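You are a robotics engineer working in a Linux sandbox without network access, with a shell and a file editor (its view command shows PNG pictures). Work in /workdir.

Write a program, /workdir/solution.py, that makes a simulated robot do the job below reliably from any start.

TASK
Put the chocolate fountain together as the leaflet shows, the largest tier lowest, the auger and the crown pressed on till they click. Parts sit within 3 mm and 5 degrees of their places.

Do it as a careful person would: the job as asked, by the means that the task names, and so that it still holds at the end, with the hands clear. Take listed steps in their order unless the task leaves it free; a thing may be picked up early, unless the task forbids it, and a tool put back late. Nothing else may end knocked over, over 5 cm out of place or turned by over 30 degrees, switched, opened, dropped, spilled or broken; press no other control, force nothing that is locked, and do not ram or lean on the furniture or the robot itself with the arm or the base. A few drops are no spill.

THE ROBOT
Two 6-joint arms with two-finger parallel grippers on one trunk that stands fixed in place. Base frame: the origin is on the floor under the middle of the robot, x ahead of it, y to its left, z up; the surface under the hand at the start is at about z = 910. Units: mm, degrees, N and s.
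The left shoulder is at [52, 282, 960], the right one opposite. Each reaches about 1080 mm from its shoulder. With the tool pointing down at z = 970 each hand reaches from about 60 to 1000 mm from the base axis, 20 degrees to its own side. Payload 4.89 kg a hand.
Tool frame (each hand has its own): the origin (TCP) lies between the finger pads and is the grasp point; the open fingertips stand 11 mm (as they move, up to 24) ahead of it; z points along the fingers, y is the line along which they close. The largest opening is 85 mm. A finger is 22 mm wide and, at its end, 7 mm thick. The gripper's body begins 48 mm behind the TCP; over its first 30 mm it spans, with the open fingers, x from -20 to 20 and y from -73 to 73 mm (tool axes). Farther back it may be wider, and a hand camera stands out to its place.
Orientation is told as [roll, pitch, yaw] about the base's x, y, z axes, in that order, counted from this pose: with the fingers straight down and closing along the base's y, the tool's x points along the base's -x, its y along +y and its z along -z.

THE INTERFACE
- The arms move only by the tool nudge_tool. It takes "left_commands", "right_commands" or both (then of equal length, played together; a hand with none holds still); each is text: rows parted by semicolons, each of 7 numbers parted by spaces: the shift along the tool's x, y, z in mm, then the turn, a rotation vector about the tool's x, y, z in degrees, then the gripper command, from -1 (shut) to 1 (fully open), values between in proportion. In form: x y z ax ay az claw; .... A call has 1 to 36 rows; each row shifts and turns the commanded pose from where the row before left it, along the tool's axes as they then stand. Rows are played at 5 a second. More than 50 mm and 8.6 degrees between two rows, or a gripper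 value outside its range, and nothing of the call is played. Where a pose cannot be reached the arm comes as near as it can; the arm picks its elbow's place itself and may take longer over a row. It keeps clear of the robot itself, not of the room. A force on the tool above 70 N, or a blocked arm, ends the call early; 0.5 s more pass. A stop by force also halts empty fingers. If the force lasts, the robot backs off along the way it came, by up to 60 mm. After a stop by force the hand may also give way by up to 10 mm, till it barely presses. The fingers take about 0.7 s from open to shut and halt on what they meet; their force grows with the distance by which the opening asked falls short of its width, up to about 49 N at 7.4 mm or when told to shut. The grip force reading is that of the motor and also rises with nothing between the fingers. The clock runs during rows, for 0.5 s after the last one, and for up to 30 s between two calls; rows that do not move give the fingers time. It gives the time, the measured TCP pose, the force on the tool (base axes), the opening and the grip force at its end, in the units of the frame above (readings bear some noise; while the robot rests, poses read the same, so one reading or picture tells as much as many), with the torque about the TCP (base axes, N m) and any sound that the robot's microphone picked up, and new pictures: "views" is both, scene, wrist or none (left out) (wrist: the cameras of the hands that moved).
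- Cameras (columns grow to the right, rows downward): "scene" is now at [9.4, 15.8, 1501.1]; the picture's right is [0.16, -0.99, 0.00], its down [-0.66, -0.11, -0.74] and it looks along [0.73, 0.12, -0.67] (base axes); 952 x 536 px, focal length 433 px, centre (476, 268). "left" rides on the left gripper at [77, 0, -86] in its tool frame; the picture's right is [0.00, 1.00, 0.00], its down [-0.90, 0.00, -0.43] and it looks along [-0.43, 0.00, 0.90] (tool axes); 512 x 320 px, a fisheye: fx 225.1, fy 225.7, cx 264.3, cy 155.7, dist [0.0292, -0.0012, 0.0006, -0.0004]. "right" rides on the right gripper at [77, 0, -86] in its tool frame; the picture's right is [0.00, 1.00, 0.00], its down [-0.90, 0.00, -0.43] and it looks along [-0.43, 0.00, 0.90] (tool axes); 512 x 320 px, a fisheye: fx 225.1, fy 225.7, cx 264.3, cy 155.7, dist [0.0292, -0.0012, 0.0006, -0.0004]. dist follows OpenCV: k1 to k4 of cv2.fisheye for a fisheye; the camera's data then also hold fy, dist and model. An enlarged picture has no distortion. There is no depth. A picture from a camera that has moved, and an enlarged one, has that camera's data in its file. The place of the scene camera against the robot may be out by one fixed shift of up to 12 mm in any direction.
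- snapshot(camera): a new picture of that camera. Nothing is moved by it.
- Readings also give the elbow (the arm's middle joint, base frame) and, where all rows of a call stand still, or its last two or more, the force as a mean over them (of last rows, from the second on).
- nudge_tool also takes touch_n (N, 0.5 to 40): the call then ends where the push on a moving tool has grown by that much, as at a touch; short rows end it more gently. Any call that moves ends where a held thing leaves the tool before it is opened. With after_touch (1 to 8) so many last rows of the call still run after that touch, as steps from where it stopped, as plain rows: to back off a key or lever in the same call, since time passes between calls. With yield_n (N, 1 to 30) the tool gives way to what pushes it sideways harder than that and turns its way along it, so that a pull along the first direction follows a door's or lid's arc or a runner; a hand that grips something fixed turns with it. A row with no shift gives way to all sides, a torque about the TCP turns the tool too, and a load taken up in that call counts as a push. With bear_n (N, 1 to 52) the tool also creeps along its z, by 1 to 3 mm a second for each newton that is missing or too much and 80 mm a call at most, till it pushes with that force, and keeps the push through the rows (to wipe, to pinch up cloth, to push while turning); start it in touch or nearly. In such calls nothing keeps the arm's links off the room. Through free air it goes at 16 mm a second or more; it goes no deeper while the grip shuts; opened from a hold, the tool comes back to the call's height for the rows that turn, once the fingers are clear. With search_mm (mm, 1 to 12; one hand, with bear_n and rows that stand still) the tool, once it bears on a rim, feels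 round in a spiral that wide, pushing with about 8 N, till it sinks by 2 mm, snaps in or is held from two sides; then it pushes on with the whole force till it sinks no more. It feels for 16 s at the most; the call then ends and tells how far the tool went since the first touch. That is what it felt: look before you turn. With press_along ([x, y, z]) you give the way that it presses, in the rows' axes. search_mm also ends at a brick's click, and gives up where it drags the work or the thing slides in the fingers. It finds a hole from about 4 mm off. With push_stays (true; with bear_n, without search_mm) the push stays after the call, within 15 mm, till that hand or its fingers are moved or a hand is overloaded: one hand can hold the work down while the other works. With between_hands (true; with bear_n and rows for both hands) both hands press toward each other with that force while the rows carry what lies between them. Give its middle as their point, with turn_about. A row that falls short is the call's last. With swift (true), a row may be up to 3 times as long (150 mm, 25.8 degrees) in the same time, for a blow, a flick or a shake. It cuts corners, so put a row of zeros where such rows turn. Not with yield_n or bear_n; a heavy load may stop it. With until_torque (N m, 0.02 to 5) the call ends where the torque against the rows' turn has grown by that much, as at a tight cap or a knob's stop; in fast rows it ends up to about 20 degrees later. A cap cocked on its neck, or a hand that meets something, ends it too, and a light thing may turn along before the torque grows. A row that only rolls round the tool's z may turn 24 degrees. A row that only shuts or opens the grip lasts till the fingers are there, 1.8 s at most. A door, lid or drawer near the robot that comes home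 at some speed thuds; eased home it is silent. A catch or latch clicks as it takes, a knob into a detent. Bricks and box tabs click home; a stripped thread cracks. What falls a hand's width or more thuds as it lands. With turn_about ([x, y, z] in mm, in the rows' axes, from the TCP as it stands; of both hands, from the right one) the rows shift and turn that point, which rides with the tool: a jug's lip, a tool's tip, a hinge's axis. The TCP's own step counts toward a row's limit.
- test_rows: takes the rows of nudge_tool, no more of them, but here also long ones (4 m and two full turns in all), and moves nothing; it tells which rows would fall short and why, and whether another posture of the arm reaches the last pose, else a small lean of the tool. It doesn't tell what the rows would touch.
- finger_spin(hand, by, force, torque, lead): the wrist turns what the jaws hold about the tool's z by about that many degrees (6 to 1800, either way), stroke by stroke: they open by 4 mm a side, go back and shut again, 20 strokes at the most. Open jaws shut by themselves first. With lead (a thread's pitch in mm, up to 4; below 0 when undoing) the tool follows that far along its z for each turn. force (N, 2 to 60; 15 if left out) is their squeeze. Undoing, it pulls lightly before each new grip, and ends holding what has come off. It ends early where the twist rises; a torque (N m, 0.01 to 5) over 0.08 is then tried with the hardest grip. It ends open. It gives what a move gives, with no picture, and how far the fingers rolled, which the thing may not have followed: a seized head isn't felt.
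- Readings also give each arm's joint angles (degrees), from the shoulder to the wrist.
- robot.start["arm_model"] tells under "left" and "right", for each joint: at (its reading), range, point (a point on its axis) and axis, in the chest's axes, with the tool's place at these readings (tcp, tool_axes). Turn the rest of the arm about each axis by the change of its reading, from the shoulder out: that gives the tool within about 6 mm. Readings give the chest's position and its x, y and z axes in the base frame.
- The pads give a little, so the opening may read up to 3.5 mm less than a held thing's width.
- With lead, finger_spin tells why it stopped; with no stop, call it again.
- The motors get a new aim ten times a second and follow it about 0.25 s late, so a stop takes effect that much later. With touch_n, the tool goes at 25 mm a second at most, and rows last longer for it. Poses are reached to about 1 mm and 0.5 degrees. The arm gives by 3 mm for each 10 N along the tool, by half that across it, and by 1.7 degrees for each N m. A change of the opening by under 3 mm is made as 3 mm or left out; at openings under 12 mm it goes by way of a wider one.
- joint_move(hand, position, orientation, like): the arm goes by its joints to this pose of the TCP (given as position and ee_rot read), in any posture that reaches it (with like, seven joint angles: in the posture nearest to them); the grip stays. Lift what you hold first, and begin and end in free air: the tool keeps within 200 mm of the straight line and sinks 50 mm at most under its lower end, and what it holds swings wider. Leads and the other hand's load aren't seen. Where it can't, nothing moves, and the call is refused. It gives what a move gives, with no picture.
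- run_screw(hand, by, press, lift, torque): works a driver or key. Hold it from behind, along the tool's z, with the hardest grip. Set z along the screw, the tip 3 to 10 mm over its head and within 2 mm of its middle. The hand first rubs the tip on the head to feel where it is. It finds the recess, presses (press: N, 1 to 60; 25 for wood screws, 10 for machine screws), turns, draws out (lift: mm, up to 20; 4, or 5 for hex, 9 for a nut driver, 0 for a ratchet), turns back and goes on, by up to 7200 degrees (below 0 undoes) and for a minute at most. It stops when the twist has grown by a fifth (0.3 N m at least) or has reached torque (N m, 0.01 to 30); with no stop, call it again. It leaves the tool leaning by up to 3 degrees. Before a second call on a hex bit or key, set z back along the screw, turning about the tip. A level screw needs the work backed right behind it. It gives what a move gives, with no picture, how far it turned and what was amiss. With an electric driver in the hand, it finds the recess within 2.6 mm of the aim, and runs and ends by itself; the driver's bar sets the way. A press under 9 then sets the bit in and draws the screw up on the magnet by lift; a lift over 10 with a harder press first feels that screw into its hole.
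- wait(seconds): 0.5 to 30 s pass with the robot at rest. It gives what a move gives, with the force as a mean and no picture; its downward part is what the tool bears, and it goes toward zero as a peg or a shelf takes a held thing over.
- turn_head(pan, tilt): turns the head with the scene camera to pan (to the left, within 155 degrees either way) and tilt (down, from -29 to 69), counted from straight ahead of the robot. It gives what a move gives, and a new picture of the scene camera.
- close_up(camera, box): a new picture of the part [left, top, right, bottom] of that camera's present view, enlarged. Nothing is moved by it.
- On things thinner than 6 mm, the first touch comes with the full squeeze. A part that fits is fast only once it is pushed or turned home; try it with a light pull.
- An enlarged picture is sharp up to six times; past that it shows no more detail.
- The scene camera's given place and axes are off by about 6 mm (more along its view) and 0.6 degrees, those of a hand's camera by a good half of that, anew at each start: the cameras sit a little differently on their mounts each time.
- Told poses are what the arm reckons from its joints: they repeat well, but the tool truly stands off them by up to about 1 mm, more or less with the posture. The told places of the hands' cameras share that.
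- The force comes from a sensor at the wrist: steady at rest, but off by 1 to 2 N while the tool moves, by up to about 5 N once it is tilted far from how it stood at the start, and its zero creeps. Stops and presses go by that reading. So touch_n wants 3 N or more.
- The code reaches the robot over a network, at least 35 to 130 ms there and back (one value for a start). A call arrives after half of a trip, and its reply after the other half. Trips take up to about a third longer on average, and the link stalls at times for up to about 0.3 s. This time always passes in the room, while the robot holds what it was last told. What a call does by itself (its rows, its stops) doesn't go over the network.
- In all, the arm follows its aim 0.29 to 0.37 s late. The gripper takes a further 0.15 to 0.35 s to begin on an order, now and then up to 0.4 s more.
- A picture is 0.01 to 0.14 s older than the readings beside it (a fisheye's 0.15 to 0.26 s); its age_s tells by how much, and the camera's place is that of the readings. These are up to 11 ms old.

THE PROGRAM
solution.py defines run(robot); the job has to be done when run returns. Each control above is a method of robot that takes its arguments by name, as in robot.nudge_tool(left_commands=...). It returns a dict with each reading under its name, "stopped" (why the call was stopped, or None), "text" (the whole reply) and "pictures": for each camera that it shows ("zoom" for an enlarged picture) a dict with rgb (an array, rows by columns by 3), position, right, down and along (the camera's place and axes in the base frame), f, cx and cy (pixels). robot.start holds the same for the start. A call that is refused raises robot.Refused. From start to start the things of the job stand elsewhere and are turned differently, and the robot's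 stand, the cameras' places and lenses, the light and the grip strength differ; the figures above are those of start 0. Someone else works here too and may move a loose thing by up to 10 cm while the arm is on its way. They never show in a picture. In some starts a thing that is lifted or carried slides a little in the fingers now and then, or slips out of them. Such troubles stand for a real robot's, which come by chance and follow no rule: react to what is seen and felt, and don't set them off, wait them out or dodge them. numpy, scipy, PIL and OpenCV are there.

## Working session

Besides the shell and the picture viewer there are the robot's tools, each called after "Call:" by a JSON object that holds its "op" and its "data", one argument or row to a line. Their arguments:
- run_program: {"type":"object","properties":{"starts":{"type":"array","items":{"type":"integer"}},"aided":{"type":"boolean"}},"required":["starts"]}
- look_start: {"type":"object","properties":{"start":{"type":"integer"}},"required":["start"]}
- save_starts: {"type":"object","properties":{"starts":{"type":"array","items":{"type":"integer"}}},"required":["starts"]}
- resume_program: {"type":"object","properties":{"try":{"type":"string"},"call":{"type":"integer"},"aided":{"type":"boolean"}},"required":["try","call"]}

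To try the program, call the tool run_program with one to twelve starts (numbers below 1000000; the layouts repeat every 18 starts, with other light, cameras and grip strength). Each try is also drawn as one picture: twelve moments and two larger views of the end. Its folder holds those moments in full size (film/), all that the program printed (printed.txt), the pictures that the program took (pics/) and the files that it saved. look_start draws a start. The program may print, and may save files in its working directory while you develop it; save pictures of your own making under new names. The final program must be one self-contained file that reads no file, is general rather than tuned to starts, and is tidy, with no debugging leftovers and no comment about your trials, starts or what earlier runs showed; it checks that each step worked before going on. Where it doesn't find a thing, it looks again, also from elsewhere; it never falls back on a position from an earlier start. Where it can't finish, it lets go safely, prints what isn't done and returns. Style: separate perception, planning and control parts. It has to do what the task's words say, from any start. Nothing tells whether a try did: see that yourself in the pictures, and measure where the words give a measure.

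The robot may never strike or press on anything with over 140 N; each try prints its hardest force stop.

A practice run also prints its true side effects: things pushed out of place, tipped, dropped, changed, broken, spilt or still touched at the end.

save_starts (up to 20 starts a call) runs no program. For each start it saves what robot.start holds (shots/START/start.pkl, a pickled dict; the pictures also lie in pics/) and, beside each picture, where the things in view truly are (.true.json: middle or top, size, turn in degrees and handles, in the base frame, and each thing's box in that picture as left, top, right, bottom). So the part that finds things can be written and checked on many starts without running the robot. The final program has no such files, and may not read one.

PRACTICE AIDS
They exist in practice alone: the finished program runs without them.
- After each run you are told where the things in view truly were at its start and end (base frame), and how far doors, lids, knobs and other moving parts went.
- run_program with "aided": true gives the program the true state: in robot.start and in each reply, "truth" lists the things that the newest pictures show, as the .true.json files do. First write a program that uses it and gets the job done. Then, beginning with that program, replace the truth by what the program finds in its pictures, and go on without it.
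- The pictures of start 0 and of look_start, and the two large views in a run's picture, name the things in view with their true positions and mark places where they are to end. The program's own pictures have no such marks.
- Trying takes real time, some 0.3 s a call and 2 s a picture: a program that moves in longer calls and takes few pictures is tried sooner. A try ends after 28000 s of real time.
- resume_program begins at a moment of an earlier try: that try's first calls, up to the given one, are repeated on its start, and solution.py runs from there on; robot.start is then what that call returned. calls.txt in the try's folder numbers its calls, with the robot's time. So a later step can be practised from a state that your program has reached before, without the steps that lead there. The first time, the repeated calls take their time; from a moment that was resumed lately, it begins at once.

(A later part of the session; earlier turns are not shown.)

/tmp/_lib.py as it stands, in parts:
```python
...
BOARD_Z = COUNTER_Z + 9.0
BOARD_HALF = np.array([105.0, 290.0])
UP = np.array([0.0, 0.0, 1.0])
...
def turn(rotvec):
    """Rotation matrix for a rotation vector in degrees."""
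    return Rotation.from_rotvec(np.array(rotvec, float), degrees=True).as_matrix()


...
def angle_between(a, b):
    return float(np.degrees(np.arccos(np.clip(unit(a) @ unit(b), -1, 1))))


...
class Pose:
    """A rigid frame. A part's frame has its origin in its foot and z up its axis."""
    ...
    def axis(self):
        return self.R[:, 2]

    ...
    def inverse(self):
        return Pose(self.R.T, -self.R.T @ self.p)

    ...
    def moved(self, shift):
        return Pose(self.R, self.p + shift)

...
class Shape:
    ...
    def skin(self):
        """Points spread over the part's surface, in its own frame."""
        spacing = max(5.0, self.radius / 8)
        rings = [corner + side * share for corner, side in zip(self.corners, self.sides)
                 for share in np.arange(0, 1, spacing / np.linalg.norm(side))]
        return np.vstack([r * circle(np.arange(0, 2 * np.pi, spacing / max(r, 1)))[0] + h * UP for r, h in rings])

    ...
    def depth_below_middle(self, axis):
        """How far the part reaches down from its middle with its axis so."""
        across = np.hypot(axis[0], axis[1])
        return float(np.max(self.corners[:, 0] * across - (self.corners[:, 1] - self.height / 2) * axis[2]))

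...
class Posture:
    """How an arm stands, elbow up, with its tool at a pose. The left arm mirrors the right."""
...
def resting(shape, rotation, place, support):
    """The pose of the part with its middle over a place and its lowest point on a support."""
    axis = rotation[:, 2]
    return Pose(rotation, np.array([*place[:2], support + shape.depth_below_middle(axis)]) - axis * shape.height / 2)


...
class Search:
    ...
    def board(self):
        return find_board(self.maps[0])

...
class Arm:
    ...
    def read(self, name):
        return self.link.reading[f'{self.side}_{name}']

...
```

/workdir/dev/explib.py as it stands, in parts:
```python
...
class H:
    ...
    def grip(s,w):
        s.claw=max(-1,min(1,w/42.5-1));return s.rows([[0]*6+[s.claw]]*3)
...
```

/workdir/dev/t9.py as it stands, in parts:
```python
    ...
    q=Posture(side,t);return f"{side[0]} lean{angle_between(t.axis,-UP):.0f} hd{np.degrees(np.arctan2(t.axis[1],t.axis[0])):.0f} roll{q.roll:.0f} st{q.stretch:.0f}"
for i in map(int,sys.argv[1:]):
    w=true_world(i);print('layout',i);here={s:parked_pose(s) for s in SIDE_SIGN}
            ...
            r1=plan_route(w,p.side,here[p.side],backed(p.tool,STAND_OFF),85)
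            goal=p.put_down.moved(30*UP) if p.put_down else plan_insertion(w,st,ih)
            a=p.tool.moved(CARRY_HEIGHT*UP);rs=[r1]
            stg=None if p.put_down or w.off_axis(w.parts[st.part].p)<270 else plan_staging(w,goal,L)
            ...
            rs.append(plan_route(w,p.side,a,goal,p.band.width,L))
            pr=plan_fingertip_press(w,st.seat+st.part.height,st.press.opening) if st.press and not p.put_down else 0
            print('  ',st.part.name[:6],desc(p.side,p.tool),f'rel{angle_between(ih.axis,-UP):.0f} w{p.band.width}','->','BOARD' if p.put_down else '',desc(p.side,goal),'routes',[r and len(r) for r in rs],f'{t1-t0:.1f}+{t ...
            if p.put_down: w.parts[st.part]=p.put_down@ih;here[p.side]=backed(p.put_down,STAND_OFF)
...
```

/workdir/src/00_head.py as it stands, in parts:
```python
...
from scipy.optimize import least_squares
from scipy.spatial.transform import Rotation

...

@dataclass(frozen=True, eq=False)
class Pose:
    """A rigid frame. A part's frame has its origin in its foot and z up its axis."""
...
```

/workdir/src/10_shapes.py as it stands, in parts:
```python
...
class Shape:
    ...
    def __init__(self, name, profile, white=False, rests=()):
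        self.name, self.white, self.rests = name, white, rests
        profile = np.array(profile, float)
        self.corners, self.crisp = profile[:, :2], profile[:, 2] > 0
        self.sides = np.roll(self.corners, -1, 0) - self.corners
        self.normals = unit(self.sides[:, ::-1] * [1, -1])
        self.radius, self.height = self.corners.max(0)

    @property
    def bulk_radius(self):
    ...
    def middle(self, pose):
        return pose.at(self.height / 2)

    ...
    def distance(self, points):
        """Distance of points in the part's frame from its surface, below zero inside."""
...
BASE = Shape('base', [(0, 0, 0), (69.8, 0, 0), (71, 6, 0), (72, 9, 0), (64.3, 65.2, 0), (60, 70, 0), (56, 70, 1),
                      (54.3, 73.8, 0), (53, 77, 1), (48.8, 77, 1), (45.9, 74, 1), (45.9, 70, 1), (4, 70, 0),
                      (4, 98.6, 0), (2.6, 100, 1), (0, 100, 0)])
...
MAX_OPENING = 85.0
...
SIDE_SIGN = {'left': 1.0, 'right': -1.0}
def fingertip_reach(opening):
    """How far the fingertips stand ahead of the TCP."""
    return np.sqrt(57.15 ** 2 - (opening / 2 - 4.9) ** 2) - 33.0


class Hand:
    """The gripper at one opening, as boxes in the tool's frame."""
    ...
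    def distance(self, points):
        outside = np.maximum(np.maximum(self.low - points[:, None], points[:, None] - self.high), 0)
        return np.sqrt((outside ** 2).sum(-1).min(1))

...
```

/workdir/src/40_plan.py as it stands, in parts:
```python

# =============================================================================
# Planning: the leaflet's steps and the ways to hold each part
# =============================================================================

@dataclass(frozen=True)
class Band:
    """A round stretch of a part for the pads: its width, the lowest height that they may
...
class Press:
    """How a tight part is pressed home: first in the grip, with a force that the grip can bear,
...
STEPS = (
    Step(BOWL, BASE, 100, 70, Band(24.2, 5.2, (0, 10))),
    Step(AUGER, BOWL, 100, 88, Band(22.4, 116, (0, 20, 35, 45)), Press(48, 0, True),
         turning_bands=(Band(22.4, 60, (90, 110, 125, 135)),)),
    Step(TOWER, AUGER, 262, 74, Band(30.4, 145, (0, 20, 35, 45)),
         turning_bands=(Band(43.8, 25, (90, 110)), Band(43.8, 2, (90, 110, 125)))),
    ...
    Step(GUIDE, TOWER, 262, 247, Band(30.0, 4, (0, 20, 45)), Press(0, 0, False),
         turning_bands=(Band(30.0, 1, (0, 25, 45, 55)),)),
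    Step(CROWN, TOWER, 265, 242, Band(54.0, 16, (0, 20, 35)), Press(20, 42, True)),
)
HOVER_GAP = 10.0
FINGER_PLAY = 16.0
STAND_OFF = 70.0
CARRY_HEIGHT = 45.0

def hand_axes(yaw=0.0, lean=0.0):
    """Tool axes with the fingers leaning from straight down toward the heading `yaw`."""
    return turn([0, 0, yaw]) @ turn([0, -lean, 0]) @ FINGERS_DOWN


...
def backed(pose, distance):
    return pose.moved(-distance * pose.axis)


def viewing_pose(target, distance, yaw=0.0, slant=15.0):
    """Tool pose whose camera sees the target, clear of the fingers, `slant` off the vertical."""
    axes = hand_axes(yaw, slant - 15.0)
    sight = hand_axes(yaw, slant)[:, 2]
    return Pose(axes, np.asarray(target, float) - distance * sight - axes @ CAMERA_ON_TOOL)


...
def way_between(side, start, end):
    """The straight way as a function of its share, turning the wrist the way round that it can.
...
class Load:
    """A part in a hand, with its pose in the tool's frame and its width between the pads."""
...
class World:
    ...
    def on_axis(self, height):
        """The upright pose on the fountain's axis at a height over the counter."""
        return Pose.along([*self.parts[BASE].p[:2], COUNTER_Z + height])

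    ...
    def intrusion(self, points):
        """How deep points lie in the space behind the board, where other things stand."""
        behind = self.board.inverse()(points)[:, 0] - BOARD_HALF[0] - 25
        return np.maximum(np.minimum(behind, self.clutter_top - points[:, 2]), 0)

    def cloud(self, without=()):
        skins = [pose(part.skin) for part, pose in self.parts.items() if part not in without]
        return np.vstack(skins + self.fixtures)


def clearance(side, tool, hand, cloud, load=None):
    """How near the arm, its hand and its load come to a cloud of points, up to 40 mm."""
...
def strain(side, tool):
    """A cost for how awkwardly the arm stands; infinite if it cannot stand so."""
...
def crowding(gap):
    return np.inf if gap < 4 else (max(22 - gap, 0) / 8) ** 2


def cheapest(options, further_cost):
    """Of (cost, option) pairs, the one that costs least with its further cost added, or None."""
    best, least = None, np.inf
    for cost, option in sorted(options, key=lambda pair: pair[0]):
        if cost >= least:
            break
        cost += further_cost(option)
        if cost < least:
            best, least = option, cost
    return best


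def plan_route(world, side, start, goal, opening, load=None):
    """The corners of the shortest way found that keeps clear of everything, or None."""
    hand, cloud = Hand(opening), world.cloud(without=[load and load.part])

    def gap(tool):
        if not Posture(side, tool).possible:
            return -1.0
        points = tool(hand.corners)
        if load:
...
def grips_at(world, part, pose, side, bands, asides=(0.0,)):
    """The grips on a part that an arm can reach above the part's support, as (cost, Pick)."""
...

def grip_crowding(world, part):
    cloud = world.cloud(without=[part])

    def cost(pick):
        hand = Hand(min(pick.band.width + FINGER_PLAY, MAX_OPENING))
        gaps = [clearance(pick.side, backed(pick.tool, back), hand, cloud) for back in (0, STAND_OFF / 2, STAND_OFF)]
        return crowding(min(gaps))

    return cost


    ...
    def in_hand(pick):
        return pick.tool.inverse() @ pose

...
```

```bash
cd /workdir && python3 - <<'E'
p='src/40_plan.py';s=open(p).read()
s=s.replace('''    """Of (cost, option) pairs, the one that costs least with its further cost added, or None."""''','''    """Of (cost, option) pairs, the one that costs least with its further cost added; (inf, None) if none will do."""''')
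s=s.replace('''            best, least = option, cost
    return best
''','''            best, least = option, cost
    return least, best
''')
i=s.index('def grip_crowding(')
s=s[:i]+'''def grip_crowding(cloud, pick):
    hand = Hand(min(pick.band.width + FINGER_PLAY, MAX_OPENING))
    return crowding(min(clearance(pick.side, backed(pick.tool, back), hand, cloud) for back in (0, STAND_OFF / 2, STAND_OFF)))


def poses_over(target, in_hand):
    """Tool poses that bring a part held so to the target, turned every way about the target's axis."""
    return [target @ Pose(turn([0, 0, yaw]), np.zeros(3)) @ in_hand.inverse() for yaw in range(0, 360, 15)]


def plan_insertion(world, step, in_hand):
    """(cost, pose) of the right tool holding the part just over its entry into the fountain."""
    drop = (step.entry + HOVER_GAP - step.seat) * UP
    cloud, hand = world.cloud(without=[BASE] + [s.part for s in STEPS[:STEPS.index(step) + 1]]), Hand(step.band.width)
    options = [(strain('right', tool) + strain('right', tool.moved(-drop)) + 3 * abs(tool.R[1, 0]), tool)
               for tool in poses_over(world.on_axis(step.entry + HOVER_GAP), in_hand)]
    return cheapest(options, lambda tool: crowding(clearance('right', tool.moved(-drop), hand, cloud)))


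def plan_direct_pick(world, step, pose):
    """(cost, Pick) of the grip with which the right hand takes the part from a pose straight to the fountain."""
    cloud = world.cloud(without=[step.part])

    def further_cost(pick):
        cost = grip_crowding(cloud, pick)
        return cost + plan_insertion(world, step, pick.tool.inverse() @ pose)[0] / 4 if cost < np.inf else cost

    return cheapest(grips_at(world, step.part, pose, 'right', [step.band]), further_cost)


def free_places(world, part, tilt):
    """(cost, pose) for the places on the board where the part could be put down at a tilt."""
    cloud, places = world.cloud(without=[part]), []
    for x, y, heading in itertools.product((-40, 0, 40), range(-200, 41, 60), range(0, 360, 30) if tilt else [0]):
        rotation = turn([0, 0, heading]) @ turn([0, tilt, 0])
        pose = resting(part, rotation, world.board([x, y, 0]), BOARD_Z)
        if np.all(np.abs(world.board.inverse()([pose.p, part.middle(pose)])[:, :2]) < BOARD_HALF - 10):
            near = cloud[np.linalg.norm(cloud - part.middle(pose), axis=1) < part.bulk_radius + 35]
            places.append((crowding(part.distance(pose.inverse()(near)).min(initial=35) - 10), pose))
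    return [(cost, pose) for cost, pose in places if cost < np.inf]


def plan_put_down(world, side, load, places):
    """(cost, pose) of the tool that lays the load on one of the places, given as (cost, pose)."""
    cloud, hand = world.cloud(without=[load.part]), Hand(min(load.width + FINGER_PLAY, MAX_OPENING))
    options = [(cost + strain(side, tool) + 0.5 * strain(side, backed(tool, STAND_OFF)), tool)
               for cost, place in places for tool in poses_over(place, load.in_hand)
               if abs(tool.R[2, 1]) < 0.14 and tool(hand.corners)[:, 2].min() > BOARD_Z + 1]
    return cheapest(options, lambda tool: crowding(clearance(side, tool, hand, cloud)))


def plan_pick(world, step):
    """The grip that brings the part on best: straight to the fountain if that can be done, else to a
    place on the board from where it can, else flat onto the board. None if there is no such grip."""
    part, pose = step.part, world.parts[step.part]
    direct = plan_direct_pick(world, step, pose)[1]
    if direct:
        return direct
    cloud, bands = world.cloud(without=[part]), (step.band, *step.turning_bands)
    asides = (0.0, 4.0, 7.0) if 40 < pose.tilt < 140 else (0.0,)
    picks = [option for side in SIDE_SIGN for option in grips_at(world, part, pose, side, bands, asides)]
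    for tilt, onward in ((0, True), (part.lying_tilt, True), (part.lying_tilt, False)):
        places = free_places(world, part, tilt) if tilt is not None else []
        if onward:
            places = [(cost + plan_direct_pick(world, step, place)[0], place) for cost, place in places]
        places = sorted((pair for pair in places if pair[0] < np.inf), key=lambda pair: pair[0])[:30]

        @functools.cache
        def put_down(pick):
            return plan_put_down(world, pick.side, Load(part, pick.tool.inverse() @ pose, pick.band.width), places)

        pick = cheapest(picks, lambda pick: grip_crowding(cloud, pick) + put_down(pick)[0])[1]
        if pick:
            return Pick(pick.side, pick.band, pick.tool, put_down(pick)[1])
    return None


def plan_staging(world, hover, load):
    """A pose low over the end of the board, from which a load can rise to its place over the fountain."""
    held = (hover @ load.in_hand).p
    lane = np.clip(world.board.inverse()(held)[0], -40, 40)
    poses = [hover.moved(world.board([lane, y, CARRY_HEIGHT]) - held) for y in (-225, -195)]
    cloud, hand = world.cloud(without=[load.part]), Hand(load.width)
    return next((pose for pose in poses if strain('right', pose) < np.inf
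                 and clearance('right', pose, hand, cloud, load) > 22), None)


def plan_fingertip_press(world, height, opening):
    """The right tool's pose with its fingertips on the fountain's axis at a height, or None."""
    cloud, hand, tips = world.cloud(without=[s.part for s in STEPS]), Hand(opening), world.on_axis(height).p
    poses = [backed(Pose(hand_axes(yaw, lean), tips), fingertip_reach(opening))
             for yaw in range(0, 360, 15) for lean in (0, 12)]
    options = [(strain('right', pose) + angle_between(pose.axis, -UP), pose) for pose in poses]
    return cheapest(options, lambda pose: crowding(clearance('right', pose, hand, cloud)))[1]


def plan_view(world, side, target, looks):
    """(cost, pose) of the tool for a look at the target, of looks (distance, yaw, slant) given best first."""
    cloud, hand = world.cloud(), Hand(MAX_OPENING)
    poses = [viewing_pose(target, *look) for look in looks]
    options = [(strain(side, pose) / 4 + rank / 4, pose) for rank, pose in enumerate(poses)
               if not world.intrusion(pose(hand.corners)).any()]
    return cheapest(options, lambda pose: crowding(clearance(side, pose, hand, cloud) - 15))
'''
s=s.replace("turning_bands=(Band(30.0, 1, (0, 25, 45, 55)),)),","turning_bands=(Band(30.0, 1, (0, 25, 45, 55, 90)), Band(30.0, -15, (135,)))),")
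s=s.replace("Press(20, 42, True)),","Press(20, 42, True),\n         turning_bands=(Band(54.0, 22, (45, 55, 80)), Band(37.2, 0, (80, 100)), Band(37.2, -8, (135,)))),")
s=s.replace('''@dataclass(frozen=True)
class Pick:''','''@dataclass(frozen=True, eq=False)
class Pick:''')
open(p,'w').write(s)
p='src/10_shapes.py';s=open(p).read()
s=s.replace('''        self.radius, self.height = self.corners.max(0)
''','''        self.radius, self.height = self.corners.max(0)
        self.lying_tilt = next((tilt for tilt in rests if tilt > 70), None)
''')
open(p,'w').write(s)
p='dev/t9.py';s=open(p).read()
s=s.replace("plan_insertion(w,st,ih)\n","plan_insertion(w,st,ih)[1]\n").replace("            print('  ',st.part.name[:6]","            if k or p.put_down or '-a' in sys.argv or None in rs or pr is None: print('  ',st.part.name[:6]").replace("map(int,sys.argv[1:])","[int(a) for a in sys.argv[1:] if a[0]!='-']")
open(p,'w').write(s)
E
(OMP_NUM_THREADS=1 python3 dev/t9.py 0 2 3 4 5 6 7 8 9 > /tmp/a.out 2>&1 &) ; OMP_NUM_THREADS=1 python3 dev/t9.py 1 10 11 12 13 14 15 16 17 > /tmp/b.out 2>&1; sleep 20; cat /tmp/a.out /tmp/b.out
```

```text
layout 0
layout 2
   crown l lean0 hd0 roll-4 st594 rel0 w54.0 -> BOARD l lean0 hd0 roll-4 st625 routes [1, 1] 1.4+0.0s 
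   crown r lean0 hd0 roll0 st700 rel0 w54.0 ->  r lean0 hd0 roll6 st709 routes [2, 2] 0.0+0.6s r lean0 hd0 roll6 st703
layout 3
   tower r lean0 hd0 roll26 st703 rel90 w43.8 -> BOARD r lean0 hd0 roll-39 st458 routes [1, 2] 1.9+0.1s 
   tower r lean45 hd-120 roll-18 st733 rel45 w30.4 ->  r lean45 hd-0 roll1 st530 routes [1, None] 0.0+3.0s 
layout 4
layout 5
layout 6
layout 7
   tower l lean0 hd-106 roll7 st673 rel90 w43.8 -> BOARD l lean7 hd-30 roll-107 st682 routes [1, 1] 2.0+0.1s 
   tower r lean45 hd-120 roll-23 st715 rel45 w30.4 ->  r lean45 hd-0 roll-8 st566 routes [2, None] 0.0+9.4s 
layout 8
   tower r lean0 hd0 roll14 st679 rel90 w43.8 -> BOARD r lean0 hd0 roll-27 st453 routes [1, 2] 2.3+0.2s 
   tower r lean45 hd-150 roll-12 st740 rel45 w30.4 ->  r lean45 hd-0 roll-23 st527 routes [1, 1] 0.0+0.1s 
layout 9
layout 1
   tower r lean0 hd176 roll24 st665 rel90 w43.8 -> BOARD r lean3 hd-30 roll-51 st401 routes [1, 2] 1.9+0.1s 
   tower r lean45 hd-120 roll-22 st681 rel45 w30.4 ->  r lean45 hd0 roll-15 st519 routes [1, None] 0.0+5.3s 
layout 10
   auger r lean0 hd0 roll-13 st763 rel0 w22.4 ->  r lean0 hd0 roll-9 st600 routes [2, None, 2] 0.1+1.4s r lean0 hd0 roll6 st627
layout 11
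   guide r lean13 hd140 roll59 st722 rel45 w30.0 -> BOARD r lean45 hd35 roll-2 st467 routes [1, 1] 1.4+0.1s 
   guide r lean0 hd0 roll3 st650 rel0 w30.0 ->  r lean0 hd103 roll-10 st632 routes [1, 1, 2] 0.0+0.7s r lean0 hd0 roll5 st624
layout 12
layout 13
   tower r lean0 hd0 roll19 st752 rel90 w43.8 -> BOARD r lean0 hd0 roll-135 st607 routes [1, 2] 2.3+0.1s 
   tower r lean55 hd-30 roll-114 st454 rel35 w30.4 ->  r lean35 hd0 roll-6 st644 routes [1, None] 0.0+19.1s 
layout 14
layout 15
   guide l lean45 hd-178 roll-4 st743 rel45 w30.0 -> BOARD l lean45 hd-28 roll-5 st399 routes [1, 1] 1.1+0.1s 
   guide r lean0 hd0 roll-3 st537 rel0 w30.0 ->  r lean0 hd123 roll-8 st590 routes [1, 1, 3] 0.0+0.6s r lean0 hd0 roll7 st581
layout 16
layout 17
   crown l lean20 hd-90 roll-68 st608 rel0 w54.0 -> BOARD l lean0 hd-15 roll-1 st596 routes [1, 1] 1.0+0.1s 
   crown r lean0 hd0 roll3 st716 rel0 w54.0 ->  r lean0 hd-45 roll0 st719 routes [1, 1, 2] 0.0+0.7s r lean0 hd0 roll0 st713
```

```bash
cd /workdir && python3 - <<'E'
p='src/40_plan.py';s=open(p).read()
i,j=s.index('def plan_route('),s.index('''# =============================================================================
# Planning: grips''')
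s=s[:i]+'''def waypoints(side, start, goal):
    """Poses beside and above the straight way, of which a route can be made."""
    straight = way_between(side, start, goal)[0]
    low, high = sorted((start.p[2], goal.p[2]))
    heights = np.concatenate([np.linspace(low, high, int((high - low) / 60) + 2), high + np.array([30, 70, 120, 180])])
    stations = [(share, share) for share in (0, 0.25, 0.5, 0.65, 0.8, 1)] + [(0, 0.5), (0, 1), (1, 0)]
    asides = (0, 0), (-55, 0), (-115, 0), (55, 0), (-25, 55)
    return [Pose(straight(turned).R, np.array([*(straight(share).p[:2] + aside), height]))
            for share, turned in stations for aside in asides for height in heights]


def leg_costs(world, poses, load):
    """What it costs to go from each pose to each other: length and turn, and for a load the harm of a fall."""
    places = np.array([load.part.middle(pose @ load.in_hand) if load else pose.p for pose in poses])
    axes = np.array([pose.R.ravel() for pose in poses])
    costs = cdist(places, places) + 50 * cdist(axes, axes)
    if load:
        lowest = np.array([load.part.depth_below_middle((pose @ load.in_hand).axis) for pose in poses])
        places = places - lowest[:, None] * UP
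        shares = np.linspace(0.1, 0.9, 5)[:, None, None, None]
        costs *= 1 + world.harm_of_fall(places * shares + places[:, None] * (1 - shares)).mean(0)
    return costs + 40


def plan_route(world, side, start, goal, opening, load=None):
    """The corners of the cheapest way found that keeps clear of everything, or None."""
    hand, cloud = Hand(opening), world.cloud(without=[load and load.part])
    poses = [start, goal] + waypoints(side, start, goal)

    def gap(tool):
        if not Posture(side, tool).possible:
            return -1.0
        points = tool(hand.corners)
        if load:
            points = np.vstack([points, (tool @ load.in_hand)(load.part.skin[::9])])
        headroom = (points[:, 2] - BOARD_Z).min()
        return min(clearance(side, tool, hand, cloud, load), headroom, 40 - 4 * world.intrusion(points).max())

    @functools.cache
    def gap_at(index):
        return gap(poses[index])

    @functools.cache
    def free(first, second, margin):
        pose_at, length, angle = way_between(side, poses[first], poses[second])
        shares = np.linspace(0, 1, int(length / 20 + angle / 8) + 3)[1:-1]
        needs = np.minimum(margin, np.minimum(gap_at(first) - 2 + 0.15 * shares * length,
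                                              gap_at(second) - 2 + 0.15 * (1 - shares) * length))
        return all(gap(pose_at(shares[k])) >= needs[k] for k in np.argsort((np.arange(len(shares)) * 0.618 + 0.3) % 1))

    for margin in (22.0, 8.0):
        costs = leg_costs(world, poses, load)
        for _ in range(700):
            before = dijkstra(costs, indices=0, return_predecessors=True)[1]
            if before[1] < 0:
                break
            route = [1]
            while route[0] != 0:
                route.insert(0, before[route[0]])
            tight = [index for index in route[1:-1] if gap_at(index) < margin + 2]
            costs[tight] = 0
            blocked = None if tight else next((leg for leg in zip(route, route[1:]) if not free(*leg, margin)), None)
            if blocked:
                costs[blocked] = 0
            elif not tight:
                return [poses[index] for index in route[1:]]
    return None


'''+s[j:]
i,j=s.index('def plan_staging('),s.index('def plan_fingertip_press(')
s=s[:i]+s[j:]
s=s.replace('''    def cloud(self, without=()):''','''    def harm_of_fall(self, points):
        """How bad it would be to lose a part at these points: high up, over the fountain or off the board."""
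        local = self.board.inverse()(points)
        over_fountain = np.linalg.norm((points - self.parts[BASE].p)[..., :2], axis=-1) < 150
        return local[..., 2] / 80 + 4 * over_fountain + np.clip(np.abs(local[..., 0]) - 55, 0, 60) / 10

    def cloud(self, without=()):''')
s=s.replace("CARRY_HEIGHT = 45.0","LIFT = 35.0")
open(p,'w').write(s)
p='src/00_head.py';s=open(p).read()
s=s.replace("from scipy.spatial.transform","from scipy.sparse.csgraph import dijkstra\nfrom scipy.spatial.distance import cdist\nfrom scipy.spatial.transform")
open(p,'w').write(s)
p='dev/t9.py';s=open(p).read()
i,j=s.index("            a=p.tool.moved"),s.index("            pr=plan_f")
s=s[:i]+"            rs=[r1,plan_route(w,p.side,p.tool.moved(LIFT*UP),goal,p.band.width,L)]\n"+s[j:]
s=s.replace("'routes',[r and len(r) for r in rs]","'routes',r1 and len(r1),rs[1] and [w.board.inverse()((q@ih).p).round().astype(int).tolist() for q in rs[1]]").replace("or None in rs","or None in rs or time.time()-t1>3")
open(p,'w').write(s)
E
(OMP_NUM_THREADS=1 python3 dev/t9.py 0 10 -a > /tmp/a.out 2>&1 &) ; OMP_NUM_THREADS=1 python3 dev/t9.py 1 3 7 8 13 > /tmp/b.out 2>&1; sleep 3; cat /tmp/a.out /tmp/b.out
```

```text
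layout 0
   bowl r lean0 hd0 roll-4 st559 rel0 w24.2 ->  r lean0 hd0 roll5 st565 routes 2 [[-34, -262, 131], [19, -421, 101]] 0.1+0.7s 
   auger r lean20 hd60 roll-21 st761 rel20 w22.4 ->  r lean20 hd0 roll6 st548 routes 2 [[15, 60, 68], [-61, -63, 101], [-6, -366, 131], [19, -421, 101]] 0.1+2.1s r lean0 hd0 roll5 st662
   tower r lean20 hd30 roll5 st714 rel20 w30.4 ->  r lean20 hd-0 roll6 st698 routes 2 [[-6, -366, 293], [19, -421, 263]] 0.1+1.5s 
   large  r lean48 hd45 roll-4 st496 rel48 w46.8 ->  r lean48 hd-0 roll5 st469 routes 1 [[-38, -27, 35], [-6, -366, 293], [19, -421, 263]] 0.1+1.0s 
   medium r lean48 hd45 roll5 st636 rel48 w42.4 ->  r lean48 hd-0 roll5 st469 routes 1 [[-50, 16, 35], [0, -305, 263], [-6, -366, 293], [19, -421, 263]] 0.1+1.5s 
   small  r lean36 hd53 roll-7 st795 rel45 w38.0 ->  r lean45 hd0 roll5 st482 routes 1 [[-11, -171, 33], [1, -278, 263], [19, -421, 293], [19, -421, 263]] 0.0+1.9s 
   guide r lean19 hd0 roll29 st659 rel45 w30.0 ->  r lean45 hd0 roll5 st471 routes 2 [[60, -126, 30], [-48, -274, 204], [-6, -366, 293], [19, -421, 263]] 0.0+1.6s r lean0 hd0 roll5 st664
   crown r lean35 hd45 roll-2 st725 rel35 w54.0 ->  r lean35 hd-0 roll6 st526 routes 1 [[-57, -7, 35], [-6, -366, 296], [19, -421, 266]] 0.1+1.6s r lean0 hd0 roll5 st673
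layout 10
   bowl r lean0 hd0 roll-0 st496 rel0 w24.2 ->  r lean0 hd0 roll-9 st524 routes 1 [[-47, -253, 131], [-8, -416, 101]] 0.1+0.5s 
   auger r lean0 hd0 roll-13 st763 rel0 w22.4 ->  r lean0 hd0 roll-9 st600 routes 2 [[71, 59, 68], [47, 114, 35], [-44, 61, 68], [7, -123, 35], [-47, -320, 131], [-32, -360, 131], [-8, -416, 101]] 0.1+3.9s r lean0 hd0 roll6 st627
   tower r lean0 hd0 roll-0 st728 rel0 w30.4 ->  r lean0 hd0 roll-9 st751 routes 2 [[-32, -360, 293], [-8, -416, 263]] 0.1+1.7s 
   large  r lean48 hd30 roll3 st383 rel48 w46.8 ->  r lean48 hd-30 roll23 st460 routes 1 [[-17, -24, 92], [-32, -360, 293], [-8, -416, 263]] 0.1+1.1s 
   medium r lean48 hd45 roll-4 st522 rel48 w42.4 ->  r lean48 hd-0 roll-10 st427 routes 1 [[-39, -167, 35], [-32, -360, 293], [-8, -416, 263]] 0.1+1.7s 
   small  r lean25 hd45 roll4 st701 rel25 w38.0 ->  r lean25 hd-0 roll-10 st538 routes 1 [[-47, -117, 35], [-17, -277, 263], [-8, -416, 293], [-8, -416, 263]] 0.1+2.0s 
   guide r lean20 hd45 roll-11 st674 rel20 w30.0 ->  r lean20 hd-0 roll-10 st550 routes 1 [[34, 112, 35], [9, -20, 35], [-32, -360, 293], [-8, -416, 263]] 0.1+1.6s r lean0 hd0 roll6 st630
   crown r lean20 hd45 roll-1 st764 rel20 w54.0 ->  r lean20 hd-0 roll-10 st560 routes 1 [[-2, -21, 35], [-32, -360, 296], [-8, -416, 266]] 0.0+1.3s r lean0 hd0 roll6 st639
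layout 1
   tower r lean0 hd176 roll24 st665 rel90 w43.8 -> BOARD r lean3 hd-30 roll-51 st401 routes 2 [[-117, -212, 65], [-84, -279, 52]] 1.9+0.3s 
   tower r lean45 hd-120 roll-22 st681 rel45 w30.4 ->  r lean45 hd0 roll-15 st519 routes 1 [[-70, -237, 58], [-48, -132, 53], [-48, -357, 293], [-22, -411, 263]] 0.0+1.1s 
layout 3
   tower r lean0 hd0 roll26 st703 rel90 w43.8 -> BOARD r lean0 hd0 roll-39 st458 routes 2 [[-128, -192, 65], [-85, -278, 52]] 2.0+0.3s 
   tower r lean45 hd-120 roll-18 st733 rel45 w30.4 ->  r lean45 hd-0 roll1 st530 routes 1 [[-47, -131, 106], [-45, -344, 293], [-20, -399, 263]] 0.0+1.2s 
layout 7
   tower l lean0 hd-106 roll7 st673 rel90 w43.8 -> BOARD l lean7 hd-30 roll-107 st682 routes 1 [[-84, -109, 51], [-85, -278, 52]] 2.0+0.2s 
   tower r lean45 hd-120 roll-23 st715 rel45 w30.4 ->  r lean45 hd-0 roll-8 st566 routes 2 [[8, -131, 106], [15, -348, 293], [40, -403, 263]] 0.0+1.5s 
layout 8
   tower r lean0 hd0 roll14 st679 rel90 w43.8 -> BOARD r lean0 hd0 roll-27 st453 routes 2 [[-109, -176, 65], [-76, -248, 52]] 2.0+0.3s 
   tower r lean45 hd-150 roll-12 st740 rel45 w30.4 ->  r lean45 hd-0 roll-23 st527 routes 1 [[-59, -167, 49], [-61, -380, 300], [-37, -399, 263]] 0.0+1.8s 
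layout 13
   tower r lean0 hd0 roll19 st752 rel90 w43.8 -> BOARD r lean0 hd0 roll-135 st607 routes 2 [[-100, -181, 66], [39, -182, 96], [39, -182, 52]] 2.3+0.5s 
   tower r lean55 hd-30 roll-114 st454 rel35 w30.4 ->  r lean35 hd0 roll-6 st644 routes 1 [[-49, -100, 105], [23, -345, 293], [50, -399, 263]] 0.0+0.9s 
```

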